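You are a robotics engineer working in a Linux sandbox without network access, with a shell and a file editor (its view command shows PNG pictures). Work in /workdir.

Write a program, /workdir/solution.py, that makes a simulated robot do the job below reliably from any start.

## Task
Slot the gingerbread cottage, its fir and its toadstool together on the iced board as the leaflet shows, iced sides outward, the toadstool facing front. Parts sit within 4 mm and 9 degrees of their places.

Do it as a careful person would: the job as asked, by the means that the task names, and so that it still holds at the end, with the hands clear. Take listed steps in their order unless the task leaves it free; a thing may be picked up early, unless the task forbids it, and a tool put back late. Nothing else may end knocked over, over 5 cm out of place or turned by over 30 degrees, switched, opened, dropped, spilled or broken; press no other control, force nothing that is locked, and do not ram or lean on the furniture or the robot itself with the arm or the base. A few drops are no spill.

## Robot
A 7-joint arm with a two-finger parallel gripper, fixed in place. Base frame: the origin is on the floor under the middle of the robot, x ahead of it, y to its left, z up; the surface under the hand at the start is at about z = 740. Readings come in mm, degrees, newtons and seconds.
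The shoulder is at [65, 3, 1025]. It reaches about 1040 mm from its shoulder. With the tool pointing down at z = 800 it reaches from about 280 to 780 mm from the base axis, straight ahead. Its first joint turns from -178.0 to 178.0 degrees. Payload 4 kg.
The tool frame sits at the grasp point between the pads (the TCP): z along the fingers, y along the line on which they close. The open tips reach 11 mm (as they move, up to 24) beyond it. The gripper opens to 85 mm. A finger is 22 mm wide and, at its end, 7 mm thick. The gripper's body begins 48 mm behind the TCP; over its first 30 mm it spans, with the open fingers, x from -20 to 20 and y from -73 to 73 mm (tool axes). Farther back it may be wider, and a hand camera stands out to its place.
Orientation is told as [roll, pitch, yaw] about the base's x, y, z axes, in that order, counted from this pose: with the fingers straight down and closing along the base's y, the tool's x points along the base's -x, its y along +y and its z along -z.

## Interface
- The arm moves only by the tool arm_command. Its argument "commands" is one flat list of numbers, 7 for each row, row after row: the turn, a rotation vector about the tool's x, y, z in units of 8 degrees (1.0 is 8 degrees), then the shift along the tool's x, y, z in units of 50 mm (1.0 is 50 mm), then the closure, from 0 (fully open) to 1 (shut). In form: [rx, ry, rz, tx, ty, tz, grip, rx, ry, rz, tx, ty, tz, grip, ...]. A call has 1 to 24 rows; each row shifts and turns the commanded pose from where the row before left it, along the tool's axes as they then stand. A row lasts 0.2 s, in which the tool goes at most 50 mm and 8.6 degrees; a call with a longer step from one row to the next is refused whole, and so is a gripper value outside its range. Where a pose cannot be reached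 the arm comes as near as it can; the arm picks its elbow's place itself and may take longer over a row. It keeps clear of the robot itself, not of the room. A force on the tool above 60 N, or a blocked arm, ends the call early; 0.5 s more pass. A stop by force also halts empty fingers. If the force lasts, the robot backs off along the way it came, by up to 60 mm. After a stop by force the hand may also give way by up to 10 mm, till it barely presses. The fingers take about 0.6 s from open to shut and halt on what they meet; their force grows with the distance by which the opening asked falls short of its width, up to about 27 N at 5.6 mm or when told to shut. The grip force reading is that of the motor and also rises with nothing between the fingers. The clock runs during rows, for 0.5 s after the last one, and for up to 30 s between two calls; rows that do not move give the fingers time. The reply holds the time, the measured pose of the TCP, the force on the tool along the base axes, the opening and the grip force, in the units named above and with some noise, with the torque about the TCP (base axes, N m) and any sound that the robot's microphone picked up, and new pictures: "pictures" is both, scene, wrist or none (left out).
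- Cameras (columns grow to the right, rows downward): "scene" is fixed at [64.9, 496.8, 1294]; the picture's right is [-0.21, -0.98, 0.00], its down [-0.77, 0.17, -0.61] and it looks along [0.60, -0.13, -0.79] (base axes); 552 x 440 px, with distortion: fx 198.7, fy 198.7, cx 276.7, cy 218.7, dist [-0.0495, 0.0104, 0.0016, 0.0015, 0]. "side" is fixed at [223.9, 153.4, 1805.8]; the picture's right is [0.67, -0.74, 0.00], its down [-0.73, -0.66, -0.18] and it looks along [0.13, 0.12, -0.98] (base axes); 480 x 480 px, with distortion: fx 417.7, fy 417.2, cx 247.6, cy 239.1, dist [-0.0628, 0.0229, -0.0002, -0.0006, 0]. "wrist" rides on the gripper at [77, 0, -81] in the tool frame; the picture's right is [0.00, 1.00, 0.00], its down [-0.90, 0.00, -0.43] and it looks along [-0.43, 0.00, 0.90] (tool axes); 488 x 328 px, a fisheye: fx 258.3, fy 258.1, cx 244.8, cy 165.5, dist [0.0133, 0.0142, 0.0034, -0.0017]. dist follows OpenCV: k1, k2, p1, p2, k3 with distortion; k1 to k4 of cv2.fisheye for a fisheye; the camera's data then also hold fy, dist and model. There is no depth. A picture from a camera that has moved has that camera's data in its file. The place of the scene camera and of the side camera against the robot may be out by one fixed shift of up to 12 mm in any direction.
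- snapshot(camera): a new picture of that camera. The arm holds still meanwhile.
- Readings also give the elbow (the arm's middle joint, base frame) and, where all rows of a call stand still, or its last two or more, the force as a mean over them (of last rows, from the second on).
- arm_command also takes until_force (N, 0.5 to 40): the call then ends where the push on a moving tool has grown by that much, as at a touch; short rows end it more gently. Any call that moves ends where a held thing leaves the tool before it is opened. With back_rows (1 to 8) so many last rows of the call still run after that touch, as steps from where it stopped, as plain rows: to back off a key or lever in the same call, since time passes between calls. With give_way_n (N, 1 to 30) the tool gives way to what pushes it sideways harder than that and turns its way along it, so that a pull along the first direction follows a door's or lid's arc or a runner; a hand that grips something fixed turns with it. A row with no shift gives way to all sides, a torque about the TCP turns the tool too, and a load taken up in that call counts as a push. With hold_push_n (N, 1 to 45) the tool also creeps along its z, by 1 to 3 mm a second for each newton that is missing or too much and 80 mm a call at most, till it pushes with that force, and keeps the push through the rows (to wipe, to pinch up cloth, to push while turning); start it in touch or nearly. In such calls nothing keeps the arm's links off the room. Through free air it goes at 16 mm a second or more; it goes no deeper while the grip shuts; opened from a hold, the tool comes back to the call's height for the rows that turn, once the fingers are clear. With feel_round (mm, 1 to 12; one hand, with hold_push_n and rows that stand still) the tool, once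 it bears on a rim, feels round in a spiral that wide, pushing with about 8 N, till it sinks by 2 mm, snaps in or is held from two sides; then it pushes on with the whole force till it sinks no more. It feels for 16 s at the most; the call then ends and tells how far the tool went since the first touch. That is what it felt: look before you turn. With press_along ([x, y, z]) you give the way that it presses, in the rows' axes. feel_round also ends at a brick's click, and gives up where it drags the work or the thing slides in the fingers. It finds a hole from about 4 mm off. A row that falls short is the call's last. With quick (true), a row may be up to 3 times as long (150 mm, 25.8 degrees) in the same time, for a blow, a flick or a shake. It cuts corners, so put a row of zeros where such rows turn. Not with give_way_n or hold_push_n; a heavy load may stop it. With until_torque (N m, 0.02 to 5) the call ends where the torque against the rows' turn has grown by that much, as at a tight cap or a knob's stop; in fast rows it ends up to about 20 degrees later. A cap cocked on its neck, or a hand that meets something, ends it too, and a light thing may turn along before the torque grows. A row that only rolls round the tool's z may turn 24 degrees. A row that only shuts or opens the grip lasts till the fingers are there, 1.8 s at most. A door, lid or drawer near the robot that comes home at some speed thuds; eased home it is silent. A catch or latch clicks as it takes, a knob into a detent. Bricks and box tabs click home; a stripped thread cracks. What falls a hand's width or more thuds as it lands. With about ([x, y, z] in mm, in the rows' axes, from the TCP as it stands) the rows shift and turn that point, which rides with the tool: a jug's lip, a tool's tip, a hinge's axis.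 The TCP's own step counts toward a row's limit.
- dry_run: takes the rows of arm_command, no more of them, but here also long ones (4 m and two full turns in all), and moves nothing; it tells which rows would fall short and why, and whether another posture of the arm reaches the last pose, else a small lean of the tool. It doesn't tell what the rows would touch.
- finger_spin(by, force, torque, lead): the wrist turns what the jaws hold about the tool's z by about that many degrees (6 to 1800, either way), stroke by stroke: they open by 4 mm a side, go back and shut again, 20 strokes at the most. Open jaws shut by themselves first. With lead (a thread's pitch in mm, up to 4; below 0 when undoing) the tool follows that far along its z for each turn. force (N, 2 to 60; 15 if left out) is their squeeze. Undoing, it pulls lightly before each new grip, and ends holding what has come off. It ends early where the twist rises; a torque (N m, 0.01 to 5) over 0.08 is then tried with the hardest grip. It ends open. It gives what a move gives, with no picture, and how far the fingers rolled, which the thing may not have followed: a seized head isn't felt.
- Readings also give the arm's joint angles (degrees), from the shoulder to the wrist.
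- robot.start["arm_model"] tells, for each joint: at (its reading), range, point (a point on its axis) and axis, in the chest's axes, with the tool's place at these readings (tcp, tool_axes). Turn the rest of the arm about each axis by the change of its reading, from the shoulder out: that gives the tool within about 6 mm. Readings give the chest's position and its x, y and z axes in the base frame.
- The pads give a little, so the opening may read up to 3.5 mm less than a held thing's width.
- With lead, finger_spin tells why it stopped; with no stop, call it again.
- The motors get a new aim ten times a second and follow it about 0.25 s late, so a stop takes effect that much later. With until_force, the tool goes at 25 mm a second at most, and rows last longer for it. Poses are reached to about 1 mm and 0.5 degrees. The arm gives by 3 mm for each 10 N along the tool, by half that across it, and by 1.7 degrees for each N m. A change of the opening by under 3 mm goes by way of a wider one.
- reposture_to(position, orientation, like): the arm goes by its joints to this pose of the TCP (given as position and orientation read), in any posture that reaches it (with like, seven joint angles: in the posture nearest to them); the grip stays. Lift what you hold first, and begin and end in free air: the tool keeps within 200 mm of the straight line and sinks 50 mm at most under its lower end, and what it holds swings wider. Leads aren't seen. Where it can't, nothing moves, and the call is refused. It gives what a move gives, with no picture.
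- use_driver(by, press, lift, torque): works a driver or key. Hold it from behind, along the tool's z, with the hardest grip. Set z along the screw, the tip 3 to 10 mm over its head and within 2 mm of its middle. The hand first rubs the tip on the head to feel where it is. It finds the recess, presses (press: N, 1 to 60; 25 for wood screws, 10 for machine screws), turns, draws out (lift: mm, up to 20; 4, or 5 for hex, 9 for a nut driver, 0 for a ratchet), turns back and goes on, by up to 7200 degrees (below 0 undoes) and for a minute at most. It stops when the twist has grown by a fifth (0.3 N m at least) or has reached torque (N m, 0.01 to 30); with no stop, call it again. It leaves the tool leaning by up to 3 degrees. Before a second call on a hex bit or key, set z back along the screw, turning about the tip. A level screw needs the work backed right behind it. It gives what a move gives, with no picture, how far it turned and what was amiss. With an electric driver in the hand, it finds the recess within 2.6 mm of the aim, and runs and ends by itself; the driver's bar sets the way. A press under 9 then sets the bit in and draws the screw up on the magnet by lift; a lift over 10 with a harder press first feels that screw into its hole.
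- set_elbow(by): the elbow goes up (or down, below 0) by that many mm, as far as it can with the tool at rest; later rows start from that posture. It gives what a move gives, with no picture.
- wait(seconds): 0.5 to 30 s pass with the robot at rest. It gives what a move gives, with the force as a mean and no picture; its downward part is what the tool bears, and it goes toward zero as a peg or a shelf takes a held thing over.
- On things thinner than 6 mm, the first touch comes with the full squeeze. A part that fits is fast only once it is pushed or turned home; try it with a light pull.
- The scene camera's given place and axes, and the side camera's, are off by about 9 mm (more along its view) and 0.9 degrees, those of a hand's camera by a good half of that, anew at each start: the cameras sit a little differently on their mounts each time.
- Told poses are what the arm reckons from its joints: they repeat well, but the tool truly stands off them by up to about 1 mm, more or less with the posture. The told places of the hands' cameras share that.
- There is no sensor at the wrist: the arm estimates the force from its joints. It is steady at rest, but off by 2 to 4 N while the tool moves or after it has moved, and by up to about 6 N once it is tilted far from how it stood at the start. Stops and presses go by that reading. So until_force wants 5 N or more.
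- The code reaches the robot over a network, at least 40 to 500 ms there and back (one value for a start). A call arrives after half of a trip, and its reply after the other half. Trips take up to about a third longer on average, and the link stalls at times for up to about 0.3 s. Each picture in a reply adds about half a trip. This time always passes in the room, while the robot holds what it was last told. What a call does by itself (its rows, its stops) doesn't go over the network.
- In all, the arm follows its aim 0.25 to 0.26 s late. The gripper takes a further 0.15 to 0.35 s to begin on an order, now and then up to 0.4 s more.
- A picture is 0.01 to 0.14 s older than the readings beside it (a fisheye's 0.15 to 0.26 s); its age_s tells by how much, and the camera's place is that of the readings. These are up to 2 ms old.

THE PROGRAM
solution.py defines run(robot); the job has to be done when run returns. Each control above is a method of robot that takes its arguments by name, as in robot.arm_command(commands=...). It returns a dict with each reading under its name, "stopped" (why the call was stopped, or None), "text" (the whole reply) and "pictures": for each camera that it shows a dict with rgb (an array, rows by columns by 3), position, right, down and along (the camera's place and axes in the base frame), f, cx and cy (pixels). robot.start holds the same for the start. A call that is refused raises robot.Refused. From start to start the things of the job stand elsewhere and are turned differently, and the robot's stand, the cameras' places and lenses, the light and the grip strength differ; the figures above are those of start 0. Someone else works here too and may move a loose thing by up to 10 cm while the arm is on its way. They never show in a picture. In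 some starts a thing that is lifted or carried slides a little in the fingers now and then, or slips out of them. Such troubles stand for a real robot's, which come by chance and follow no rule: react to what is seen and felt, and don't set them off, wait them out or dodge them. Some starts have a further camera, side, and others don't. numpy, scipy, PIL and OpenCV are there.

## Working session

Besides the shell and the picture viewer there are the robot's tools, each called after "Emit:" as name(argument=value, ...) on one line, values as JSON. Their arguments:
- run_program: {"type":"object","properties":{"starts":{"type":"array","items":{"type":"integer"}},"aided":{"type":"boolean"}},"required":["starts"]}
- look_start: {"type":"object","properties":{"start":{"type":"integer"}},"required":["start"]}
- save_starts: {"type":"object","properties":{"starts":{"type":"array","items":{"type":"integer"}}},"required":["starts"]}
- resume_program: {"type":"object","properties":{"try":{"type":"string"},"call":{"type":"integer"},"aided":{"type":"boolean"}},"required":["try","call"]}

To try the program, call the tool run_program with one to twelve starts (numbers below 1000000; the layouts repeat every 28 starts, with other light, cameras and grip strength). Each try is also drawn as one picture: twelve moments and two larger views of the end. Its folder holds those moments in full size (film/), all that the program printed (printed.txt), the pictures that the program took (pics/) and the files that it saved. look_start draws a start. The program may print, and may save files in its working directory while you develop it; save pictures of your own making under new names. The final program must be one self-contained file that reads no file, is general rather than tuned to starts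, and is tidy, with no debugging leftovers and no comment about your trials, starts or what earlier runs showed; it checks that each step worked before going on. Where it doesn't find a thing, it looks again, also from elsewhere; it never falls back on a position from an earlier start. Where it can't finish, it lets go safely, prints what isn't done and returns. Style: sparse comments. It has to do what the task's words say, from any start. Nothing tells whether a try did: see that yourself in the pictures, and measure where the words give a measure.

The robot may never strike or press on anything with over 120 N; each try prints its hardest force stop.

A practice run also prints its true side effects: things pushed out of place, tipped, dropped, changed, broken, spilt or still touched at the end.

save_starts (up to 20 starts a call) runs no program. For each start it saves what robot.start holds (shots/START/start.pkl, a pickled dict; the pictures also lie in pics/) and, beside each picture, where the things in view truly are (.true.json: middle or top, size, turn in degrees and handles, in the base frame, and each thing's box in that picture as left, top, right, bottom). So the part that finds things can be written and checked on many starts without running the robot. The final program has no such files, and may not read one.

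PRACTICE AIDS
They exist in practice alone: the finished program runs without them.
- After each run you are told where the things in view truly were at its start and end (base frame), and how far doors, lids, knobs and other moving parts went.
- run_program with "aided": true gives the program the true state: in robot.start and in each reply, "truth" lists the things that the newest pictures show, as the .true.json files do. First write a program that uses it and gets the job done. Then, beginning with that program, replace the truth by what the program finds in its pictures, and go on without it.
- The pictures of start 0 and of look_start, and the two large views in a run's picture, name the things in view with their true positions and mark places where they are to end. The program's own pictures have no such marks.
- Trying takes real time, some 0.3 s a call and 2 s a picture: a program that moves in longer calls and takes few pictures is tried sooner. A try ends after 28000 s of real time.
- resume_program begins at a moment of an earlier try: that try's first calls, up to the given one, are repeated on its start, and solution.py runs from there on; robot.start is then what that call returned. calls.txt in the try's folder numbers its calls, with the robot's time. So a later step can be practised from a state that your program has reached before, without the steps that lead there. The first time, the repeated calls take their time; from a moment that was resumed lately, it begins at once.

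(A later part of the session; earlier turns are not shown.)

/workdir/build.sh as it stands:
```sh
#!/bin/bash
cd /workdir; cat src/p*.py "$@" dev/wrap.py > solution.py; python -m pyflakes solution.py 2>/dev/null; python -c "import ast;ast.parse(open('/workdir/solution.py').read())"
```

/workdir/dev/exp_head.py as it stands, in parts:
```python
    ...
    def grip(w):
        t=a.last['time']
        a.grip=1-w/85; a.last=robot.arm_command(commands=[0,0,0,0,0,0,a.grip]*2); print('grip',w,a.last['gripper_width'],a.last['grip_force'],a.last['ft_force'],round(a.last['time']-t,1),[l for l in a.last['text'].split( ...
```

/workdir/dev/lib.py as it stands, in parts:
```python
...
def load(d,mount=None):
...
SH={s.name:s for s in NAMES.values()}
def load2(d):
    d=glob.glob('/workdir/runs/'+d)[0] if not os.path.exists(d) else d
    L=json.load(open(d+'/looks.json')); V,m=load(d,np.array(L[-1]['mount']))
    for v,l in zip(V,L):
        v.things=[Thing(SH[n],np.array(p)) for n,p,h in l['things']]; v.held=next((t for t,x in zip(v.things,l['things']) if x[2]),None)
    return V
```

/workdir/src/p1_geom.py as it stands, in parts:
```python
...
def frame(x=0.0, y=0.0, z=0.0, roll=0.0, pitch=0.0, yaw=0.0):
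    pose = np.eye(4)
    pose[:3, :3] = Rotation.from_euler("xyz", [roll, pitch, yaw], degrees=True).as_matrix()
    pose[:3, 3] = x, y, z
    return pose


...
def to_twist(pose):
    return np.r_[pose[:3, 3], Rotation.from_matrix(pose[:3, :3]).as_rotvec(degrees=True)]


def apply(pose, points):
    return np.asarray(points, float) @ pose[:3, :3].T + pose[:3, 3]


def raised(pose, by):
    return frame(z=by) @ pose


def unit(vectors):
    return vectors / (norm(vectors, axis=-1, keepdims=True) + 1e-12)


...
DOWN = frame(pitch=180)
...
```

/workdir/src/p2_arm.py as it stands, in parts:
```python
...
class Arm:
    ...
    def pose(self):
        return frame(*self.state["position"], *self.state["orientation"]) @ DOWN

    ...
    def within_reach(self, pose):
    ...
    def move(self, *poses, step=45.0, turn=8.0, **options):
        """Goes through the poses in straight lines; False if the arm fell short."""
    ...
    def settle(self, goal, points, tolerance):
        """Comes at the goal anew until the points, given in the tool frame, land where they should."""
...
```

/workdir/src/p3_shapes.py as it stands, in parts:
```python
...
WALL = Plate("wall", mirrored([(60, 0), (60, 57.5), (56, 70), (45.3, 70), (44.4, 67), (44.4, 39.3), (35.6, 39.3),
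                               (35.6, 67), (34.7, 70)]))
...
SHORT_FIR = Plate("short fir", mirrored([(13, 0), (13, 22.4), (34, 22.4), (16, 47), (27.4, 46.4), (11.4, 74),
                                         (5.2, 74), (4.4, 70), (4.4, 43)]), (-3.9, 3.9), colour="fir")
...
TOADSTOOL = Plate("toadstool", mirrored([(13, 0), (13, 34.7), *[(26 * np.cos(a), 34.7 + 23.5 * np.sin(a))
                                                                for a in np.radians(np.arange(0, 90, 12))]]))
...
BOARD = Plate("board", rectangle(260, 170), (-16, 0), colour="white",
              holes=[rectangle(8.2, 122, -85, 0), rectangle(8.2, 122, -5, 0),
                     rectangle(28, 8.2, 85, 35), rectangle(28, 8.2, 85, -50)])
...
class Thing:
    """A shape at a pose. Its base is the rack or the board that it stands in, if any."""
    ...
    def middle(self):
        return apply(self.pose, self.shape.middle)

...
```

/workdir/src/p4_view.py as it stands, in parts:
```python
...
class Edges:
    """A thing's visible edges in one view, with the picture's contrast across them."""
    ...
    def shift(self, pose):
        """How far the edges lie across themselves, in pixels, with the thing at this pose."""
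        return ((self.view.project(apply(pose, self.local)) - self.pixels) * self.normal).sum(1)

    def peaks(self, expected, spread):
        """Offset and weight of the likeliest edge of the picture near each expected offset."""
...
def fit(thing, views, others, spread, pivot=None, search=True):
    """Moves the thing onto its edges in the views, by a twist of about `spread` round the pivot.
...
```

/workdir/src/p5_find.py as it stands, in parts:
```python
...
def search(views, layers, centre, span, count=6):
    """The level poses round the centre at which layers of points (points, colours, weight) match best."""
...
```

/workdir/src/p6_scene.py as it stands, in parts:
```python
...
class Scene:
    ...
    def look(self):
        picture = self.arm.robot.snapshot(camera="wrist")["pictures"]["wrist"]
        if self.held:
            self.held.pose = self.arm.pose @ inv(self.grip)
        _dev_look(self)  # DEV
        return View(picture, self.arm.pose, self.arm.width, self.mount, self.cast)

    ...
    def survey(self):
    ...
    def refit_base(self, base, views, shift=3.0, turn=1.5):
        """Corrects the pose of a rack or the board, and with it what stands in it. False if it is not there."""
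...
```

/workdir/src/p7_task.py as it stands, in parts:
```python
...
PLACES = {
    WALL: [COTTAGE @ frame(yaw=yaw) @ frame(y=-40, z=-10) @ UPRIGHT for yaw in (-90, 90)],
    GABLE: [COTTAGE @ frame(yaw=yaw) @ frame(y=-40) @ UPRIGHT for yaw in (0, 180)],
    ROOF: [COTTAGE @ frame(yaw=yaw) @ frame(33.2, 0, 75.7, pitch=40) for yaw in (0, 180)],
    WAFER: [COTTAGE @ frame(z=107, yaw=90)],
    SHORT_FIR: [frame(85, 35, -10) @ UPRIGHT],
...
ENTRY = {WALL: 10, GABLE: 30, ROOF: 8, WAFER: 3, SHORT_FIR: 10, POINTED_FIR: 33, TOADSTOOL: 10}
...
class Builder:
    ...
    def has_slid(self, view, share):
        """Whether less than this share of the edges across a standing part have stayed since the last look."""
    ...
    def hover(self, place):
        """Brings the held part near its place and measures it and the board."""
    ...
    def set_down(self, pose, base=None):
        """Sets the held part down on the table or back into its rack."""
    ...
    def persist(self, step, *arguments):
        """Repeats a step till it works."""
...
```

```bash
cd /workdir && cat dev/lib.py; sed -n 300,330p runs/026_start77/calls.log; grep -n "pic 96 \|pic 97 " runs/026_start77/out.txt; ls runs/022_start68; grep -n "settle\|BLOCK\|pic\|resist\|stayed" runs/022_start68/out.txt | sed -n 150,190p
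```

```text
import glob,json,pickle,os,sys
for f in sorted(glob.glob('/workdir/src/p*.py')): exec(compile(open(f).read(),f,'exec'))
from PIL import Image
np.set_printoptions(suppress=True,precision=2,linewidth=200)
def load(d,mount=None):
    mount=np.zeros(6) if mount is None else mount
    P=json.load(open(d+'/pics.json')); F=sorted(glob.glob(d+'/pics/*_wrist.png'),key=lambda f:int(os.path.basename(f).split('_')[0]))[1:]
    V=[]; cast=np.zeros(2)
    for p,f in zip(P,F):
        j=json.load(open(f[:-3]+'json')); j['rgb']=np.array(Image.open(f).convert('RGB'))
        v=View(j,frame(*p['position'],*p['orientation'])@DOWN,p['width'],mount,cast); v.meta=p; V.append(v)
    cast[:]=table_tint(V[:8])
    return V,mount
NAMES={'iced cottage board':BOARD,'gingerbread wall':WALL,'gingerbread gable':GABLE,'gingerbread roof panel':ROOF,'wafer roll':WAFER,'toadstool biscuit':TOADSTOOL,'short fir biscuit':SHORT_FIR,'pointed fir biscuit':POINTED_FIR,'long biscuit rack':LONG_RACK,'short biscuit rack':SHORT_RACK,'cottage leaflet':LEAFLET}
def from_truth(T):
    out=[]
    for t in T:
        s=NAMES.get(t['name']); x,y,z=t['centre']; a=t['yaw']
        if s is None: continue
        if s is BOARD: p=frame(x,y,756,yaw=a)
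        elif s is ROOF: p=frame(x,y,743.5,yaw=a)
        elif s is WAFER: p=frame(x,y,z,yaw=a)
        elif s is LEAFLET: p=frame(x,y,740,yaw=a)@frame(y=-96,roll=62)
        elif s in (LONG_RACK,SHORT_RACK): p=frame(x,y,740,yaw=a+90)@UPRIGHT
        else: p=frame(x,y,750,yaw=a)@UPRIGHT
        out.append(Thing(s,p))
    return out
def draw(v,things,s=2,mask=True,crop=None,label=''):
    im=cv2.resize(v.rgb,None,fx=s,fy=s,interpolation=cv2.INTER_CUBIC)
    if mask:
        c,_=cv2.findContours(cv2.resize(v.clear,None,fx=s,fy=s,interpolation=cv2.INTER_NEAREST),cv2.RETR_LIST,cv2.CHAIN_APPROX_NONE); cv2.drawContours(im,c,-1,(255,0,255),1)
    for t in things:
        for p in Edges(t,v,things,2).pixels: cv2.circle(im,tuple(np.round((p+.5)*s-.5).astype(int).tolist()),1 if s>=2 else 0,(0,255,255) if t.shape is not BOARD else (0,0,255),-1)
    if crop: im=im[int(crop[1]*s):int(crop[3]*s),int(crop[0]*s):int(crop[2]*s)]
    im=np.ascontiguousarray(im[::-1,::-1]); cv2.putText(im,str(label),(3,12),0,.45,(255,255,0))
    return im
def save(ims,c=3,f='/tmp/m.png'):
    h=max(i.shape[0] for i in ims);w=max(i.shape[1] for i in ims);c=min(c,len(ims))
    M=np.zeros((h*((len(ims)+c-1)//c),w*c,3),np.uint8)
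    for k,i in enumerate(ims): M[k//c*h:k//c*h+i.shape[0],k%c*w:k%c*w+i.shape[1]]=i
    Image.fromarray(M).save(f)
SH={s.name:s for s in NAMES.values()}
def load2(d):
    d=glob.glob('/workdir/runs/'+d)[0] if not os.path.exists(d) else d
    L=json.load(open(d+'/looks.json')); V,m=load(d,np.array(L[-1]['mount']))
    for v,l in zip(V,L):
        v.things=[Thing(SH[n],np.array(p)) for n,p,h in l['things']]; v.held=next((t for t,x in zip(v.things,l['things']) if x[2]),None)
    return V
300 snapshot 0 
301 arm_command 15 517.8 [339.1, 398.2, 954.2] [-0.2, -3.4, -173.4] [-0.3, 0.6, -0.8] 84.9 0.0 [68.8, 30.9, 25.1, 84.5, -15.9, 70.3, -34.2] 
302 snapshot 0 
303 arm_command 13 521.5 [631.9, 128.0, 876.9] [0.0, -3.5, -164.0] [-1.2, 0.1, 0.9] 84.9 0.0 [23.0, 49.2, 22.4, 64.6, -17.0, 72.8, 14.2] 
304 snapshot 0 
305 arm_command 15 525.4 [625.4, 115.0, 876.9] [0.2, -3.5, 106.1] [-0.1, 1.4, 1.0] 84.9 0.0 [29.8, 49.3, 41.4, 72.1, -35.4, 72.0, -60.6] 
306 snapshot 0 
307 arm_command 7 527.8 [620.8, 125.5, 868.1] [-0.4, 0.5, 140.2] [0.2, 0.2, 0.7] 20.4 0.0 [30.3, 47.3, 34.5, 74.7, -27.2, 65.5, -33.4] 
308 snapshot 0 
309 arm_command 7 530.7 [621.0, 125.3, 822.6] [-0.3, 0.4, 140.1] [-0.1, -0.4, 1.0] 20.4 0.0 [30.2, 50.8, 33.9, 77.2, -29.8, 60.3, -31.4] 
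310 arm_command 2 532.2 [621.1, 125.3, 822.8] [-0.4, 0.5, 140.1] [-0.1, -0.5, 1.1] 6.9 0.1 [30.2, 50.8, 34.0, 77.2, -29.8, 60.3, -31.4] 
311 arm_command 1 533.0 [621.1, 125.3, 822.8] [-0.4, 0.5, 140.1] [0.0, -0.6, 1.1] 6.9 0.1 [30.2, 50.8, 34.0, 77.2, -29.8, 60.3, -31.4] 
312 arm_command 2 534.5 [621.0, 125.3, 822.8] [-0.3, 0.5, 140.1] [-0.1, -0.9, 0.6] 20.1 0.1 [30.2, 50.8, 34.0, 77.2, -29.8, 60.3, -31.4] 
313 arm_command 2 536.0 [621.0, 125.3, 822.8] [-0.3, 0.5, 140.1] [-0.8, -1.1, 0.6] 6.9 3.2 [30.2, 50.8, 34.0, 77.2, -29.8, 60.3, -31.4] 
314 arm_command 1 536.8 [621.0, 125.3, 822.8] [-0.3, 0.5, 140.1] [-0.7, -1.1, 0.4] 6.9 2.9 [30.2, 50.8, 34.0, 77.2, -29.8, 60.3, -31.4] 
315 snapshot 0 
316 arm_command 4 538.5 [621.6, 125.7, 837.2] [-0.4, 0.5, 140.1] [0.0, -0.9, -1.0] 6.9 3.0 [30.3, 49.7, 34.3, 76.4, -29.1, 62.0, -32.0] 
317 arm_command 3 539.7 [621.7, 125.7, 883.4] [-0.4, 0.5, 140.2] [-0.5, 0.6, -0.5] 6.9 3.0 [30.5, 46.5, 35.4, 73.4, -26.9, 67.6, -33.7] 
318 arm_command 24 545.4 [302.3, 466.5, 1020.1] [0.5, -0.1, -70.8] [-0.2, -0.8, -1.2] 6.9 2.9 [64.1, 30.6, 2.5, 69.8, -0.8, 79.3, 47.4] 
319 arm_command 9 547.9 [236.3, 487.2, 873.8] [0.1, -0.1, -48.7] [-0.8, -0.3, 0.0] 6.9 2.7 [68.2, 37.7, -3.1, 86.2, 2.4, 56.1, 59.4] 
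320 snapshot 0 
321 arm_command 9 550.5 [217.6, 471.0, 835.2] [0.1, -0.1, -48.7] [-1.0, -0.9, 0.9] 6.9 2.8 [69.2, 38.6, -3.5, 93.2, 3.1, 48.1, 57.3] 
322 snapshot 0 
323 arm_command 5 552.4 [217.6, 470.6, 830.9] [0.1, 0.0, -48.7] [0.6, 0.3, -0.5] 6.9 2.4 [69.1, 39.0, -3.6, 93.5, 3.2, 47.6, 57.2] 
324 arm_command 5 554.0 [217.5, 471.0, 830.6] [0.3, -0.1, -48.4] [0.2, 0.6, 0.4] 6.9 3.1 [69.2, 39.0, -3.7, 93.6, 3.5, 47.3, 57.1] 
325 arm_command 5 555.7 [217.7, 470.1, 830.7] [0.4, 0.0, -48.4] [0.3, 0.2, 0.3] 6.9 2.5 [68.9, 38.8, -3.9, 93.9, 3.6, 47.1, 57.2] 
326 arm_command 3 557.0 [218.0, 470.7, 824.4] [0.4, 0.0, -48.4] [-0.3, 0.6, 3.2] 6.9 3.5 [69.0, 39.5, -3.9, 94.1, 3.7, 46.2, 57.1] 
327 arm_command 5 558.6 [217.9, 470.4, 874.8] [0.3, -0.1, -48.4] [0.7, -0.3, -1.9] 6.9 3.4 [69.3, 35.1, -3.4, 91.0, 2.7, 53.7, 58.0] 
328 arm_command 3 559.8 [236.9, 487.2, 874.1] [0.2, -0.2, -48.4] [1.2, 0.1, 0.6] 6.9 3.0 [68.0, 37.7, -3.4, 86.2, 2.8, 56.2, 59.4] 
329 snapshot 0 
330 arm_command 2 561.1 [237.1, 487.8, 849.6] [0.1, -0.2, -48.4] [0.1, 0.3, 0.5] 6.9 2.4 [67.9, 39.7, -3.5, 87.6, 3.1, 52.8, 59.1] 
339:      [pic 96 call 322]
344:      [pic 97 call 329]
calls.log
calls.txt
film
film.png
looks.json
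out.txt
pics
pics.json
printed.txt
solution.py
364:      [pic 104 call 396]
365:      stayed 0.22 SLID
366:   BLOCKED
367:      [pic 105 call 399]
371:      [pic 106 call 405]
373:      [pic 107 call 408]
374:      stayed 0.92 
377:      [pic 108 call 410]
379:      settle 7 [ 0.02 -0.13 -0.03]
383:      [pic 109 call 421]
384:      stayed 0.53 SLID
385:   BLOCKED
386:      [pic 110 call 424]
390:      [pic 111 call 430]
392:      [pic 112 call 433]
393:      stayed 0.98 
396:      [pic 113 call 435]
398:      settle 6 [-0.29 -0.1   0.2 ]
402:      [pic 114 call 445]
403:      stayed 0.60 
407:      [pic 115 call 449]
408:      stayed 0.16 SLID
409:   BLOCKED
410:      [pic 116 call 452]
414:      [pic 117 call 458]
416:      [pic 118 call 461]
417:      stayed 1.00 
420:      [pic 119 call 463]
422:      settle 3 [-0.11 -0.16 -0.16]
426:      [pic 120 call 470]
427:      stayed 0.13 SLID
428:   BLOCKED
429:      [pic 121 call 473]
433:      [pic 122 call 479]
435:      [pic 123 call 482]
436:      stayed 0.91 
439:      [pic 124 call 484]
441:      settle 4 [-0.23  0.12 -0.08]
445:      [pic 125 call 492]
446:      stayed 0.07 SLID
447:   BLOCKED
```

```bash
cd /workdir/dev && cat > t_bias.py <<'E'
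from lib import *
import re,sys
def attempts(d):
    L=json.load(open(d+'/looks.json')); P=json.load(open(d+'/pics.json')); lines=open(d+'/out.txt').read().split('\n')
    calls={}
    for l in open(d+'/calls.log'):
        m=re.findall(r'\[([^\]]*)\]',l)
        if len(m)>=3: calls[int(l.split()[0])]=[np.array(eval('['+x+']')) for x in m[:3]]
    pic=None
    for i,l in enumerate(lines):
        m=re.search(r'pic (\d+) call (\d+)',l)
        if m: pic,call=map(int,m.groups())
        if 'settle' in l and 'base board' in lines[i-1]:
            held=[t for t in L[pic]['things'] if t[2]]
            if not held or held[0][0] not in('wall','short fir','toadstool'): continue
            sh=SH[held[0][0]]; tool=frame(*P[pic]['position'],*P[pic]['orientation'])@DOWN; grip=inv(np.array(held[0][1]))@tool
            board=np.array(L[pic+1]['things'][0][1]); n=int(l.split()[1])
            c=call+n if n else call-1
            T=frame(*calls[c][0],*calls[c][1])@DOWN
            pp=T@inv(grip); place=min(PLACES[sh],key=lambda p:norm((board@p)[:3,3]-pp[:3,3])); g=board@place
            rel=to_twist(inv(g)@pp)
            nxt=' '.join(lines[i+1:i+5]).split('BLOCKED')
            blocked=len(nxt)>1 and nxt[0].count('stayed')<=1 and nxt[0].count('resist')<=1
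            yield dict(name=sh.name,pic=pic,rel=rel,blocked=blocked,ty=T[:3,1]@g[:3,2],rad=unit(T[:2,3]-[65,3])@g[:2,2],pad=inv(grip)[1,3],mount=np.array(L[pic]['mount']),r=norm(T[:2,3]-[65,3]),place=place,grip=grip,T=T)
if __name__=='__main__':
  for d in sum((sorted(glob.glob('../runs/'+r+'*')) for r in sys.argv[1:]),[]):
    A=list(attempts(d))
    if not A: continue
    print(d,A[0]['mount'])
    for k,g in itertools.groupby(A,key=lambda a:(a['name'],a['place'][0,3])):
        g=list(g); a=g[0]
        print('  %-9s ty %+.0f rad(tool y) %+.1f r %3.0f pad %+.2f |'%(k[0],a['ty'],a['rad']*a['ty'],a['r'],a['pad']),' '.join('%s%+.1f'%('*' if a['blocked'] else '',a['rel'][2]*a['ty']) for a in g))
E
python t_bias.py 020 022 026
```

```text
../runs/020_start1 [ 3.46 -0.03 -5.31  0.21 -0.39 -0.06]
  wall      ty -1 rad(tool y) +0.9 r 533 pad +0.05 | +0.1
  wall      ty +1 rad(tool y) +0.9 r 603 pad +0.25 | +0.0
../runs/020_start19 [-1.08  2.21 -2.74  0.45 -0.33  0.16]
  wall      ty -1 rad(tool y) -1.0 r 524 pad -0.05 | -0.1
  wall      ty -1 rad(tool y) +1.0 r 445 pad -0.19 | +0.3 +0.1 -0.0
  short fir ty -1 rad(tool y) -0.1 r 351 pad -0.17 | +0.2 +0.0
  toadstool ty -1 rad(tool y) -0.3 r 368 pad -0.05 | +0.2
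../runs/020_start4 [ 0.4   0.68 -1.22 -0.3  -0.11  0.33]
  wall      ty -1 rad(tool y) -0.1 r 603 pad -0.23 | +0.1
  wall      ty +1 rad(tool y) +0.1 r 603 pad -0.38 | -0.0
  short fir ty -1 rad(tool y) +1.0 r 651 pad +0.07 | +0.0
  toadstool ty +1 rad(tool y) -1.0 r 568 pad -0.58 | +0.1
../runs/020_start8 [ 4.24 -0.99 -3.    0.02 -0.1  -0.2 ]
  wall      ty -1 rad(tool y) -0.5 r 454 pad +0.06 | -0.0
  wall      ty +1 rad(tool y) -0.3 r 424 pad +0.10 | -0.1
  short fir ty -1 rad(tool y) +1.0 r 441 pad +0.24 | +0.0
  toadstool ty +1 rad(tool y) -1.0 r 356 pad +0.08 | -0.1 +0.1
../runs/022_start57 [-0.87  1.54 -2.74 -0.03 -0.05 -0.2 ]
  wall      ty +1 rad(tool y) +0.9 r 604 pad +0.38 | +0.4 -0.1
  wall      ty -1 rad(tool y) +0.9 r 534 pad +0.46 | -0.1
  short fir ty -1 rad(tool y) -0.5 r 439 pad +0.16 | +0.2
  toadstool ty -1 rad(tool y) -0.7 r 489 pad +0.17 | -0.1
../runs/022_start68 [-1.42  1.32  1.71 -0.2   0.16  0.21]
  wall      ty +1 rad(tool y) -1.0 r 461 pad +0.17 | -0.3
  wall      ty -1 rad(tool y) -1.0 r 539 pad +0.19 | +0.1
  short fir ty +1 rad(tool y) +0.1 r 625 pad -0.97 | +0.1 +0.0 +0.0 +0.4 -0.6 -0.1 +0.1 +0.2 +0.2 +0.2
  toadstool ty +1 rad(tool y) +0.2 r 637 pad +0.13 | -0.1
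../runs/022_start69 [-0.39  1.37  2.49 -0.07 -0.24 -0.18]
  wall      ty -1 rad(tool y) -1.0 r 634 pad +0.31 | -0.1
  wall      ty -1 rad(tool y) +1.0 r 556 pad +0.17 | -0.1
  short fir ty -1 rad(tool y) -0.2 r 461 pad +0.04 | -0.1
  toadstool ty -1 rad(tool y) -0.4 r 485 pad +0.08 | +0.1
../runs/022_start74 [-1.69  6.48 -9.23 -0.21  0.08 -0.06]
  wall      ty -1 rad(tool y) +1.0 r 356 pad +0.01 | -0.0
  wall      ty -1 rad(tool y) -1.0 r 436 pad -0.08 | +0.1 -0.2
  short fir ty +1 rad(tool y) -0.1 r 529 pad +0.15 | -0.1
  toadstool ty +1 rad(tool y) +0.0 r 524 pad +0.15 | -0.1 -0.0 -0.0 +0.5 -0.5 +0.1
../runs/022_start77 [ 1.52  2.88 -3.87  0.1  -0.26 -0.25]
  wall      ty -1 rad(tool y) -0.3 r 486 pad -0.24 | +0.1
  wall      ty +1 rad(tool y) -0.2 r 467 pad +0.21 | +0.1
  short fir ty +1 rad(tool y) +0.9 r 492 pad +0.07 | -0.2
  toadstool ty +1 rad(tool y) +0.9 r 567 pad -0.03 | -0.0 -0.1 -0.1 +0.4 -0.6 -0.0 +0.1 +0.2 +0.0 +0.3 +0.1 -0.1
../runs/022_start79 [  1.98  -3.79 -11.18  -0.58   0.43   0.3 ]
  wall      ty -1 rad(tool y) +1.0 r 486 pad +0.18 | -0.0
  wall      ty -1 rad(tool y) -1.0 r 563 pad +0.18 | +0.0
  short fir ty +1 rad(tool y) -0.2 r 660 pad +0.38 | +0.2 +0.3
  toadstool ty +1 rad(tool y) -0.1 r 646 pad +0.08 | +0.0
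../runs/026_start59 [-3.87 -1.3   3.93  0.59 -0.34 -0.43]
  wall      ty +1 rad(tool y) -0.2 r 473 pad +0.03 | -0.1
  wall      ty -1 rad(tool y) -0.3 r 493 pad -0.08 | +0.1
  short fir ty +1 rad(tool y) +0.9 r 498 pad -0.08 | *+0.0 *+0.0 *-0.0 *+0.2 -0.5
  toadstool ty +1 rad(tool y) +0.9 r 574 pad -0.08 | *-0.2 *-0.1 *+0.1 *+0.3 *-0.5 *+0.1 *-0.1 +0.1
../runs/026_start68 [-1.33  1.28  1.46 -0.24  0.12  0.11]
  wall      ty +1 rad(tool y) -1.0 r 461 pad +0.28 | *-0.4 *-0.1 *-0.1 *+0.4 *-0.3 *+0.1 *-0.0 *-0.1 +0.0
  wall      ty -1 rad(tool y) -1.0 r 539 pad +0.22 | +0.1
  short fir ty +1 rad(tool y) +0.1 r 624 pad +0.22 | *+0.0 +0.2
  toadstool ty +1 rad(tool y) +0.2 r 637 pad +0.22 | +0.1
../runs/026_start77 [ 1.09  2.6  -3.42  0.07 -0.16 -0.32]
  wall      ty -1 rad(tool y) -0.3 r 486 pad -0.24 | -0.1
  wall      ty +1 rad(tool y) -0.2 r 466 pad -0.26 | +0.1
  short fir ty +1 rad(tool y) +0.9 r 491 pad -0.26 | *+0.2 *+0.1 *+0.0 *+0.6 *-0.2 *+0.1 +0.1
  toadstool ty +1 rad(tool y) +0.9 r 567 pad -0.26 | -0.1 +0.0 *+0.2 *+0.5 *-0.3 *+0.1 *+0.1 *+0.3 *+0.1 *-0.0 *+0.4 *-0.3 *+0.1 *-0.1 -0.0
../runs/026_start78 [ 6.33 -1.73  5.38 -0.6  -0.29  0.25]
  wall      ty +1 rad(tool y) +1.0 r 669 pad +0.50 | -0.1
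  wall      ty -1 rad(tool y) +1.0 r 589 pad +0.48 | -0.0
  short fir ty -1 rad(tool y) +0.2 r 505 pad +0.48 | +0.1
  toadstool ty -1 rad(tool y) -0.0 r 498 pad +0.48 | +0.1
../runs/026_start84 [ 3.34  1.77  1.39 -0.24  0.18  0.37]
  wall      ty -1 rad(tool y) -0.3 r 462 pad -0.07 | -0.1
  wall      ty +1 rad(tool y) -0.1 r 444 pad -0.04 | +0.0
  short fir ty +1 rad(tool y) +0.9 r 468 pad -0.04 | *+0.1 *+0.1 *-0.1 *+0.4 -0.3
  toadstool ty +1 rad(tool y) +0.9 r 543 pad -0.04 | +0.1 +0.1 *+0.2 *+0.5 -0.3
../runs/026_start86 [-0.74 -3.41 -3.92  0.12  0.09  0.23]
  wall      ty -1 rad(tool y) -0.6 r 593 pad +0.14 | -0.0
  wall      ty +1 rad(tool y) -0.5 r 552 pad +0.16 | +0.0
  short fir ty +1 rad(tool y) +0.7 r 622 pad +0.16 | *+0.1 *-0.0 *+0.2 *+0.5 -0.4
  toadstool ty +1 rad(tool y) +0.8 r 687 pad +0.16 | -0.1
../runs/026_start87 [ 1.95  4.81 -8.74  0.1   0.08  0.37]
  wall      ty +1 rad(tool y) -0.2 r 473 pad +0.35 | -0.0
  wall      ty -1 rad(tool y) -0.3 r 492 pad +0.30 | +0.3
  short fir ty +1 rad(tool y) +0.9 r 498 pad +0.30 | *+0.2 *+0.2 +0.0
  toadstool ty +1 rad(tool y) +0.9 r 574 pad +0.30 | +0.1 -0.1
../runs/026_start89 [-4.52 -2.81 -0.96 -0.15  0.3  -0.4 ]
  wall      ty -1 rad(tool y) +0.8 r 416 pad -0.91 | *-0.1 *+0.0 *+0.0 -0.5
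  wall      ty +1 rad(tool y) +0.9 r 486 pad -0.89 | -0.0
  short fir ty +1 rad(tool y) -0.4 r 582 pad -0.89 | +0.0
  toadstool ty +1 rad(tool y) -0.3 r 549 pad -0.89 | +0.2
```

```bash
cd /workdir/dev && export OMP_NUM_THREADS=1 && cat > t_slot.py <<'E'
from lib import *
import collections
R=collections.defaultdict(list)
for d in sorted(glob.glob('../runs/026*')):
    V=load2(d)
    for v in V[9:15]:
        b=Thing(BOARD,V[16].things[0].pose)
        m=fit(b,[v],V[40].things[1:2],[2,2,2,.5,.5,1])
        e=Edges(b,v,[],3); f,w=e.peaks(np.zeros(len(e.local)),1.0)
        sx=e.shift(b.pose@frame(x=1)); sy=e.shift(b.pose@frame(y=1))
        for p,fi,wi,a,c in zip(e.local,f,w,sx,sy):
            if wi>.4 and abs(fi)<1.5:
                if abs(a)>abs(c): R['x',round(p[0],1)].append(fi/a)
                else: R['y',round(p[1],1)].append(fi/c)
for k in sorted(R): print(k,len(R[k]),round(np.median(R[k]),2),round(np.std(R[k]),2))
E
python t_slot.py; grep -h "RESULT short\|RESULT toad" ../runs/026*/out.txt ../runs/022*/out.txt ../runs/020*/out.txt | sort | cut -c1-90 | python -c "
import sys,re,numpy as np,collections
D=collections.defaultdict(list)
for l in sys.stdin:
    D[l.split()[1]].append([float(x) for x in re.findall(r'\[([^\]]*)\]',l)[1].split()])
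for k in D: print(k,len(D[k]),np.median(D[k],0),np.std(D[k],0).round(2))"
```

```text
('x', np.float64(-130.0)) 1239 -0.21 0.44
('x', np.float64(-89.1)) 1067 0.26 0.21
('x', np.float64(-80.9)) 1074 -0.21 0.2
('x', np.float64(-9.1)) 1115 0.19 0.2
('x', np.float64(-0.9)) 1117 -0.19 0.2
('x', np.float64(71.0)) 181 0.22 0.15
('x', np.float64(99.0)) 178 -0.27 0.22
('x', np.float64(130.0)) 1305 0.14 0.34
('y', np.float64(-85.0)) 2166 -0.17 0.26
('y', np.float64(-61.0)) 182 0.26 0.19
('y', np.float64(-54.1)) 220 0.22 0.17
('y', np.float64(-45.9)) 218 -0.16 0.2
('y', np.float64(30.9)) 234 0.19 0.21
('y', np.float64(39.1)) 231 -0.25 0.21
('y', np.float64(61.0)) 163 -0.29 0.21
('y', np.float64(85.0)) 2086 0.17 0.29
short 25 [ 0.18 -0.52 -0.08  0.17 -0.05  0.04] [0.47 0.2  0.33 0.26 0.29 0.13]
toadstool 25 [-0.19 -0.89  0.67 -0.6  -0.1  -0.23] [0.38 0.22 0.39 0.47 0.36 0.21]
```

```bash
cd /workdir && cat > dev/e_peck2.py <<'E'


def _put(self, place, log):
    arm, scene, part = self.arm, self.scene, self.scene.held
    entry = ENTRY[part.shape]
    foot = part.shape.samples[0][part.shape.samples[0][:, 1] < 1]
    for mode in (0.4, 1.2):
        self.hover(place)
        for _ in range(2):
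            if arm.state['grip_force'] < 2.7:
                self.reference = None
                self.hover(place)
        seat = scene.board.pose @ place @ scene.grip
        first = len(_LOOKS) - 1
        for side in (18, -18, 0):
            s = seat @ frame(y=side)
            arm.move(arm.within_reach(raised(s, entry + 25)), *[raised(s, entry + 6)] * 3, step=12)
            self.reference = scene.look()
        scene.refit_base(scene.board, [self.reference], 1.5, 0.7)
        res = []
        for across in (0, .3, -.3, .6, -.6, .9, -.9, 1.2, -1.2, 1.5, -1.5):
            same = [r for r in res if r[0] * across > 0]
            if len(same) >= 2 and same[-1][1] > 1.3 and same[-2][1] > 1.3 and any(r[1] < 1 for r in res): continue
            seat = scene.board.pose @ place @ scene.grip @ frame(y=across)
            arm.settle(raised(seat, entry + 1.5), apply(inv(scene.grip), foot), 0.2)
            f = arm.state['ft_force'][2]; a = arm.pose
            end = raised(seat, entry - 2.5)
            arm.move(end, end, end, step=mode)
            res.append((across, arm.pose[2, 3] - end[2, 3] + 0.35 * (arm.state['ft_force'][2] - f), a.tolist(), arm.pose.tolist(), arm.state['ft_force'][2] - f))
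            arm.move(raised(seat, entry + 6), step=3)
        print('MODE', part.shape.name, mode, ' '.join('%.1f:%s%.1f' % (r[0], '*' * int(r[1] > 1.1), r[1]) for r in sorted(res)), 'grip', arm.state['grip_force'])
        log.append(dict(name=part.shape.name, mode=mode, first=first, res=res, board=scene.board.pose.tolist(), place=place.tolist(), grip=scene.grip.tolist(), force=arm.state['grip_force']))
        self.has_slid(scene.look(), 0.5)
        _json.dump(log, open('pecks.json', 'w'))
        self.reference = None
        arm.move(arm.within_reach(raised(seat, entry + 45)), step=12)
    self.hover(place)
    self.set_down(self.origin.pose, self.origin.base)


def run(robot):
    b = Builder(robot); b.scene.survey(); log = []
    for shape in (WALL, SHORT_FIR, TOADSTOOL):
        part = min((t for t in b.scene.things if t.shape is shape), key=lambda t: norm(t.middle[:2]))
        b.persist(b.pick, part, b.scene.board.pose @ PLACES[shape][0])
        _put(b, PLACES[shape][0], log)
E
./build.sh dev/e_peck2.py
```

```text
(no output)
```

Emit:
run_program(starts=[59,78,89,86,4,19,74,8])

```text
start 59: the program ran to its end; ended at 821 s after 535 calls; force stops 0; side effects: none; picture: runs/028_start59/film.png
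truly, at the start (base frame, mm): iced cottage board middle [384.0, 381.0, 748.0], turned 120.0 degrees; gingerbread wall middle [130.0, 458.0, 785.0], turned -26.0 degrees; gingerbread gable middle [174.0, 548.0, 799.0], turned -26.0 degrees; gingerbread roof panel middle [504.0, 166.0, 751.0], turned -22.0 degrees; gingerbread wall middle [152.0, 503.0, 785.0], turned -26.0 degrees; gingerbread gable middle [196.0, 593.0, 799.0], turned -26.0 degrees; gingerbread roof panel middle [625.0, 292.0, 751.0], turned -23.0 degrees; wafer roll middle [452.0, 290.0, 762.0], turned -133.0 degrees; toadstool biscuit middle [709.0, 190.0, 779.0], turned -39.0 degrees; short fir biscuit middle [740.0, 229.0, 787.0], turned -39.0 degrees; pointed fir biscuit middle [772.0, 268.0, 795.0], turned -39.0 degrees; long biscuit rack middle [163.0, 526.0, 750.0], turned -26.0 degrees
truly, at the end (base frame, mm): iced cottage board middle [384.0, 381.0, 748.0], turned 120.0 degrees; gingerbread wall middle [131.0, 458.0, 785.0], turned -26.0 degrees; gingerbread gable middle [174.0, 548.0, 799.0], turned -26.0 degrees; gingerbread roof panel middle [504.0, 166.0, 751.0], turned -22.0 degrees; gingerbread wall middle [152.0, 503.0, 785.0], turned -26.0 degrees; gingerbread gable middle [196.0, 593.0, 799.0], turned -26.0 degrees; gingerbread roof panel middle [625.0, 292.0, 751.0], turned -23.0 degrees; wafer roll middle [456.0, 288.0, 762.0], turned -133.0 degrees; toadstool biscuit middle [709.0, 190.0, 779.0], turned -39.0 degrees; short fir biscuit middle [740.0, 229.0, 787.0], turned -40.0 degrees; pointed fir biscuit middle [772.0, 268.0, 795.0], turned -39.0 degrees; short biscuit rack middle [725.0, 209.0, 750.0], turned -39.0 degrees; upper fountain column middle [754.0,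 -101.0, 779.0], turned -45.0 degrees; fountain basin middle [945.0, -66.0, 760.0], turned -45.0 degrees; lower fountain column middle [804.0, -172.0, 787.0], turned -45.0 degrees

start 78: the program ran to its end; ended at 1158 s after 738 calls; force stops 0; side effects: none; picture: runs/028_start78/film.png
truly, at the start (base frame, mm): iced cottage board middle [373.0, 500.0, 748.0], turned -117.0 degrees; gingerbread wall middle [155.0, 626.0, 785.0], turned -26.0 degrees; gingerbread gable middle [199.0, 716.0, 799.0], turned -26.0 degrees; gingerbread roof panel middle [446.0, 255.0, 751.0], turned -164.0 degrees; gingerbread wall middle [177.0, 671.0, 785.0], turned -26.0 degrees; gingerbread gable middle [221.0, 761.0, 799.0], turned -26.0 degrees; gingerbread roof panel middle [560.0, 357.0, 751.0], turned -65.0 degrees; wafer roll middle [491.0, 465.0, 746.0], turned 49.0 degrees; toadstool biscuit middle [640.0, 258.0, 779.0], turned -43.0 degrees; short fir biscuit middle [674.0, 295.0, 787.0], turned -43.0 degrees; pointed fir biscuit middle [708.0, 332.0, 795.0], turned -43.0 degrees
truly, at the end (base frame, mm): iced cottage board middle [373.0, 500.0, 748.0], turned -117.0 degrees; gingerbread wall middle [155.0, 626.0, 785.0], turned -26.0 degrees; gingerbread gable middle [199.0, 716.0, 799.0], turned -26.0 degrees; gingerbread roof panel middle [446.0, 255.0, 751.0], turned -164.0 degrees; gingerbread wall middle [177.0, 671.0, 785.0], turned -26.0 degrees; gingerbread gable middle [221.0, 761.0, 799.0], turned -26.0 degrees; gingerbread roof panel middle [560.0, 357.0, 751.0], turned -65.0 degrees; wafer roll middle [491.0, 465.0, 746.0], turned 49.0 degrees; toadstool biscuit middle [640.0, 258.0, 779.0], turned -43.0 degrees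; short fir biscuit middle [674.0, 296.0, 787.0], turned -44.0 degrees; pointed fir biscuit middle [708.0, 332.0, 795.0], turned -43.0 degrees; short biscuit rack middle [657.0, 277.0, 750.0], turned -43.0 degrees; upper fountain column middle [719.0, 5.0, 779.0], turned -45.0 degrees; lower fountain column middle [769.0, -66.0, 787.0], turned -45.0 degrees; fountain basin middle [910.0, 40.0, 760.0], turned -45.0 degrees; fountain auger middle [843.0, -126.0, 827.0], turned -45.0 degrees

start 89: the program ran to its end; ended at 868 s after 554 calls; force stops 0; side effects: none; picture: runs/028_start89/film.png
truly, at the start (base frame, mm): iced cottage board middle [254.0, 455.0, 748.0], turned 40.0 degrees; gingerbread wall middle [96.0, 554.0, 785.0], turned -13.0 degrees; gingerbread gable middle [118.0, 651.0, 799.0], turned -13.0 degrees; gingerbread roof panel middle [311.0, 264.0, 751.0], turned -24.0 degrees; gingerbread wall middle [107.0, 602.0, 785.0], turned -13.0 degrees; gingerbread gable middle [129.0, 700.0, 799.0], turned -13.0 degrees; gingerbread roof panel middle [454.0, 342.0, 751.0], turned 37.0 degrees; wafer roll middle [535.0, 76.0, 746.0], turned -120.0 degrees; toadstool biscuit middle [525.0, 164.0, 779.0], turned -45.0 degrees; short fir biscuit middle [560.0, 199.0, 787.0], turned -45.0 degrees; pointed fir biscuit middle [595.0, 235.0, 795.0], turned -45.0 degrees; cottage leaflet middle [461.0, 606.0, 873.0], turned -44.0 degrees; long biscuit rack middle [112.0, 627.0, 750.0], turned -13.0 degrees
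truly, at the end (base frame, mm): iced cottage board middle [254.0, 455.0, 748.0], turned 40.0 degrees; gingerbread wall middle [95.0, 554.0, 785.0], turned -13.0 degrees; gingerbread gable middle [118.0, 651.0, 799.0], turned -13.0 degrees; gingerbread roof panel middle [311.0, 264.0, 751.0], turned -24.0 degrees; gingerbread wall middle [107.0, 602.0, 785.0], turned -13.0 degrees; gingerbread gable middle [129.0, 700.0, 799.0], turned -13.0 degrees; gingerbread roof panel middle [454.0, 342.0, 751.0], turned 37.0 degrees; wafer roll middle [535.0, 76.0, 746.0], turned -120.0 degrees; toadstool biscuit middle [524.0, 164.0, 779.0], turned -45.0 degrees; short fir biscuit middle [560.0, 199.0, 787.0], turned -45.0 degrees; pointed fir biscuit middle [595.0, 235.0, 795.0], turned -45.0 degrees; short biscuit rack middle [542.0, 182.0, 750.0], turned -45.0 degrees; upper fountain column middle [648.0, -66.0, 779.0], turned -45.0 degrees; lower fountain column middle [698.0, -136.0, 787.0], turned -45.0 degrees; fountain basin middle [839.0, -30.0, 760.0], turned -45.0 degrees; fountain auger middle [772.0, -197.0, 827.0], turned -45.0 degrees

start 86: the program ran to its end; ended at 1129 s after 768 calls; force stops 0; side effects: none; picture: runs/028_start86/film.png
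truly, at the start (base frame, mm): iced cottage board middle [298.0, 551.0, 748.0], turned 123.0 degrees; gingerbread wall middle [45.0, 675.0, 785.0], turned -49.0 degrees; gingerbread gable middle [121.0, 740.0, 799.0], turned -49.0 degrees; gingerbread roof panel middle [363.0, 284.0, 751.0], turned 46.0 degrees; gingerbread wall middle [83.0, 708.0, 785.0], turned -49.0 degrees; gingerbread gable middle [159.0, 773.0, 799.0], turned -49.0 degrees; gingerbread roof panel middle [455.0, 356.0, 751.0], turned 65.0 degrees; wafer roll middle [468.0, 107.0, 746.0], turned 0.0 degrees; toadstool biscuit middle [541.0, 241.0, 779.0], turned -55.0 degrees; short fir biscuit middle [581.0, 270.0, 787.0], turned -55.0 degrees; pointed fir biscuit middle [622.0, 299.0, 795.0], turned -55.0 degrees; long biscuit rack middle [102.0, 724.0, 750.0], turned -49.0 degrees
truly, at the end (base frame, mm): iced cottage board middle [298.0, 551.0, 748.0], turned 123.0 degrees; gingerbread wall middle [45.0, 675.0, 785.0], turned -49.0 degrees; gingerbread gable middle [121.0, 740.0, 799.0], turned -49.0 degrees; gingerbread roof panel middle [363.0, 284.0, 751.0], turned 46.0 degrees; gingerbread wall middle [83.0, 708.0, 785.0], turned -49.0 degrees; gingerbread gable middle [159.0, 773.0, 799.0], turned -49.0 degrees; gingerbread roof panel middle [455.0, 356.0, 751.0], turned 65.0 degrees; wafer roll middle [468.0, 107.0, 746.0], turned 0.0 degrees; toadstool biscuit middle [540.0, 241.0, 779.0], turned -55.0 degrees; short fir biscuit middle [581.0, 271.0, 787.0], turned -55.0 degrees; pointed fir biscuit middle [622.0, 299.0, 795.0], turned -55.0 degrees; short biscuit rack middle [561.0, 256.0, 750.0], turned -55.0 degrees; upper fountain column middle [648.0, 5.0, 779.0], turned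 -45.0 degrees; lower fountain column middle [698.0, -66.0, 787.0], turned -45.0 degrees; fountain basin middle [839.0, 40.0, 760.0], turned -45.0 degrees; fountain auger middle [772.0, -126.0, 827.0], turned -45.0 degrees

start 4: the program ran to its end; ended at 942 s after 586 calls; force stops 0; side effects: none; picture: runs/028_start4/film.png
truly, at the start (base frame, mm): iced cottage board middle [436.0, 479.0, 748.0], turned -33.0 degrees; gingerbread wall middle [227.0, 589.0, 785.0], turned -34.0 degrees; gingerbread gable middle [283.0, 672.0, 799.0], turned -34.0 degrees; gingerbread roof panel middle [342.0, 323.0, 751.0], turned -137.0 degrees; gingerbread wall middle [255.0, 630.0, 785.0], turned -34.0 degrees; gingerbread gable middle [310.0, 713.0, 799.0], turned -34.0 degrees; gingerbread roof panel middle [607.0, 295.0, 751.0], turned -90.0 degrees; wafer roll middle [439.0, 220.0, 746.0], turned 7.0 degrees; toadstool biscuit middle [703.0, 127.0, 779.0], turned -14.0 degrees; short fir biscuit middle [715.0, 176.0, 787.0], turned -14.0 degrees; pointed fir biscuit middle [728.0, 224.0, 795.0], turned -14.0 degrees; short biscuit rack middle [709.0, 152.0, 750.0], turned -14.0 degrees
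truly, at the end (base frame, mm): iced cottage board middle [436.0, 479.0, 748.0], turned -33.0 degrees; gingerbread wall middle [227.0, 589.0, 785.0], turned -34.0 degrees; gingerbread gable middle [283.0, 672.0, 799.0], turned -34.0 degrees; gingerbread roof panel middle [342.0, 323.0, 751.0], turned -137.0 degrees; gingerbread wall middle [255.0, 630.0, 785.0], turned -34.0 degrees; gingerbread gable middle [310.0, 713.0, 799.0], turned -34.0 degrees; gingerbread roof panel middle [607.0, 295.0, 751.0], turned -90.0 degrees; wafer roll middle [439.0, 220.0, 746.0], turned 7.0 degrees; toadstool biscuit middle [704.0, 127.0, 779.0], turned -14.0 degrees; short fir biscuit middle [716.0, 176.0, 787.0], turned -15.0 degrees; pointed fir biscuit middle [728.0, 224.0, 795.0], turned -14.0 degrees; short biscuit rack middle [709.0, 152.0, 750.0], turned -14.0 degrees; upper fountain column middle [790.0, -66.0, 779.0], turned -45.0 degrees; lower fountain column middle [839.0, -136.0, 787.0], turned -45.0 degrees; fountain basin middle [981.0, -30.0, 760.0], turned -45.0 degrees; fountain auger middle [914.0, -197.0, 827.0], turned -45.0 degrees

start 19: the program ran to its end; ended at 1152 s after 766 calls; force stops 0; side effects: none; picture: runs/028_start19/film.png
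truly, at the start (base frame, mm): iced cottage board middle [361.0, 328.0, 748.0], turned -140.0 degrees; gingerbread wall middle [57.0, 482.0, 785.0], turned -45.0 degrees; gingerbread gable middle [127.0, 553.0, 799.0], turned -45.0 degrees; gingerbread roof panel middle [407.0, 134.0, 751.0], turned -43.0 degrees; gingerbread wall middle [92.0, 517.0, 785.0], turned -45.0 degrees; gingerbread gable middle [162.0, 589.0, 799.0], turned -45.0 degrees; gingerbread roof panel middle [545.0, 221.0, 751.0], turned 7.0 degrees; wafer roll middle [523.0, 7.0, 756.0], turned 52.0 degrees; toadstool biscuit middle [610.0, 96.0, 779.0], turned -46.0 degrees; short fir biscuit middle [646.0, 131.0, 787.0], turned -46.0 degrees; pointed fir biscuit middle [682.0, 166.0, 795.0], turned -46.0 degrees; short biscuit rack middle [628.0, 113.0, 750.0], turned -46.0 degrees
truly, at the end (base frame, mm): iced cottage board middle [361.0, 328.0, 748.0], turned -140.0 degrees; gingerbread wall middle [56.0, 482.0, 785.0], turned -45.0 degrees; gingerbread gable middle [127.0, 553.0, 799.0], turned -45.0 degrees; gingerbread roof panel middle [407.0, 134.0, 751.0], turned -43.0 degrees; gingerbread wall middle [92.0, 517.0, 785.0], turned -45.0 degrees; gingerbread gable middle [162.0, 589.0, 799.0], turned -45.0 degrees; gingerbread roof panel middle [545.0, 221.0, 751.0], turned 7.0 degrees; wafer roll middle [523.0, 7.0, 756.0], turned 52.0 degrees; toadstool biscuit middle [610.0, 96.0, 779.0], turned -46.0 degrees; short fir biscuit middle [647.0, 130.0, 787.0], turned -47.0 degrees; pointed fir biscuit middle [682.0, 166.0, 795.0], turned -46.0 degrees; short biscuit rack middle [628.0, 113.0, 750.0], turned -46.0 degrees; upper fountain column middle [719.0, -136.0, 779.0],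 turned -45.0 degrees; lower fountain column middle [769.0, -207.0, 787.0], turned -45.0 degrees; fountain basin middle [910.0, -101.0, 760.0], turned -45.0 degrees; fountain auger middle [843.0, -267.0, 827.0], turned -45.0 degrees

start 74: the program ran to its end; ended at 883 s after 523 calls; force stops 0; side effects: none; picture: runs/028_start74/film.png
truly, at the start (base frame, mm): iced cottage board middle [323.0, 361.0, 748.0], turned 50.0 degrees; gingerbread wall middle [126.0, 579.0, 785.0], turned -53.0 degrees; gingerbread gable middle [206.0, 639.0, 799.0], turned -53.0 degrees; gingerbread roof panel middle [406.0, 146.0, 751.0], turned -34.0 degrees; gingerbread wall middle [166.0, 609.0, 785.0], turned -53.0 degrees; gingerbread gable middle [246.0, 669.0, 799.0], turned -53.0 degrees; gingerbread roof panel middle [729.0, 261.0, 751.0], turned 44.0 degrees; wafer roll middle [561.0, -26.0, 746.0], turned -70.0 degrees; toadstool biscuit middle [595.0, 93.0, 779.0], turned -45.0 degrees; short fir biscuit middle [631.0, 129.0, 787.0], turned -45.0 degrees; pointed fir biscuit middle [666.0, 164.0, 795.0], turned -45.0 degrees; cottage leaflet middle [549.0, 511.0, 873.0], turned -41.0 degrees; short biscuit rack middle [613.0, 111.0, 750.0], turned -45.0 degrees; long biscuit rack middle [186.0, 624.0, 750.0], turned -53.0 degrees
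truly, at the end (base frame, mm): iced cottage board middle [323.0, 361.0, 748.0], turned 50.0 degrees; gingerbread wall middle [126.0, 579.0, 785.0], turned -53.0 degrees; gingerbread gable middle [206.0, 639.0, 799.0], turned -53.0 degrees; gingerbread roof panel middle [406.0, 146.0, 751.0], turned -34.0 degrees; gingerbread wall middle [166.0, 609.0, 785.0], turned -53.0 degrees; gingerbread gable middle [246.0, 669.0, 799.0], turned -53.0 degrees; gingerbread roof panel middle [729.0, 261.0, 751.0], turned 44.0 degrees; wafer roll middle [561.0, -26.0, 746.0], turned -70.0 degrees; toadstool biscuit middle [596.0, 93.0, 779.0], turned -45.0 degrees; short fir biscuit middle [632.0, 128.0, 787.0], turned -46.0 degrees; pointed fir biscuit middle [666.0, 164.0, 795.0], turned -45.0 degrees; short biscuit rack middle [613.0, 111.0, 750.0], turned -45.0 degrees; upper fountain column middle [719.0, -136.0, 779.0], turned -45.0 degrees; lower fountain column middle [769.0, -207.0, 787.0], turned -45.0 degrees; fountain basin middle [910.0, -101.0, 760.0], turned -45.0 degrees; cottage leaflet middle [549.0, 511.0, 873.0], turned -41.0 degrees

start 8: the program ran to its end; ended at 1217 s after 703 calls; force stops 0; side effects: none; picture: runs/028_start8/film.png
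truly, at the start (base frame, mm): iced cottage board middle [261.0, 377.0, 748.0], turned -44.0 degrees; gingerbread wall middle [33.0, 463.0, 785.0], turned -36.0 degrees; gingerbread gable middle [91.0, 544.0, 799.0], turned -36.0 degrees; gingerbread roof panel middle [364.0, 187.0, 751.0], turned -41.0 degrees; gingerbread wall middle [62.0, 504.0, 785.0], turned -36.0 degrees; gingerbread gable middle [120.0, 585.0, 799.0], turned -36.0 degrees; gingerbread roof panel middle [591.0, 346.0, 751.0], turned 129.0 degrees; wafer roll middle [528.0, 39.0, 746.0], turned 174.0 degrees; toadstool biscuit middle [592.0, 162.0, 779.0], turned -56.0 degrees; short fir biscuit middle [633.0, 190.0, 787.0], turned -56.0 degrees; pointed fir biscuit middle [675.0, 218.0, 795.0], turned -56.0 degrees; cottage leaflet middle [444.0, 635.0, 873.0], turned -46.0 degrees; long biscuit rack middle [77.0, 524.0, 750.0], turned -36.0 degrees; short biscuit rack middle [613.0, 176.0, 750.0], turned -56.0 degrees
truly, at the end (base frame, mm): iced cottage board middle [261.0, 377.0, 748.0], turned -44.0 degrees; gingerbread wall middle [33.0, 463.0, 785.0], turned -36.0 degrees; gingerbread gable middle [91.0, 544.0, 799.0], turned -36.0 degrees; gingerbread roof panel middle [364.0, 187.0, 751.0], turned -41.0 degrees; gingerbread wall middle [62.0, 504.0, 785.0], turned -36.0 degrees; gingerbread gable middle [120.0, 585.0, 799.0], turned -36.0 degrees; gingerbread roof panel middle [591.0, 346.0, 751.0], turned 129.0 degrees; wafer roll middle [528.0, 39.0, 746.0], turned 174.0 degrees; toadstool biscuit middle [592.0, 162.0, 779.0], turned -55.0 degrees; short fir biscuit middle [634.0, 189.0, 787.0], turned -56.0 degrees; pointed fir biscuit middle [675.0, 218.0, 795.0], turned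 -56.0 degrees; short biscuit rack middle [613.0, 176.0, 750.0], turned -56.0 degrees; upper fountain column middle [684.0, -101.0, 779.0], turned -45.0 degrees; lower fountain column middle [733.0, -172.0, 787.0], turned -45.0 degrees; fountain basin middle [875.0, -66.0, 760.0], turned -45.0 degrees
```

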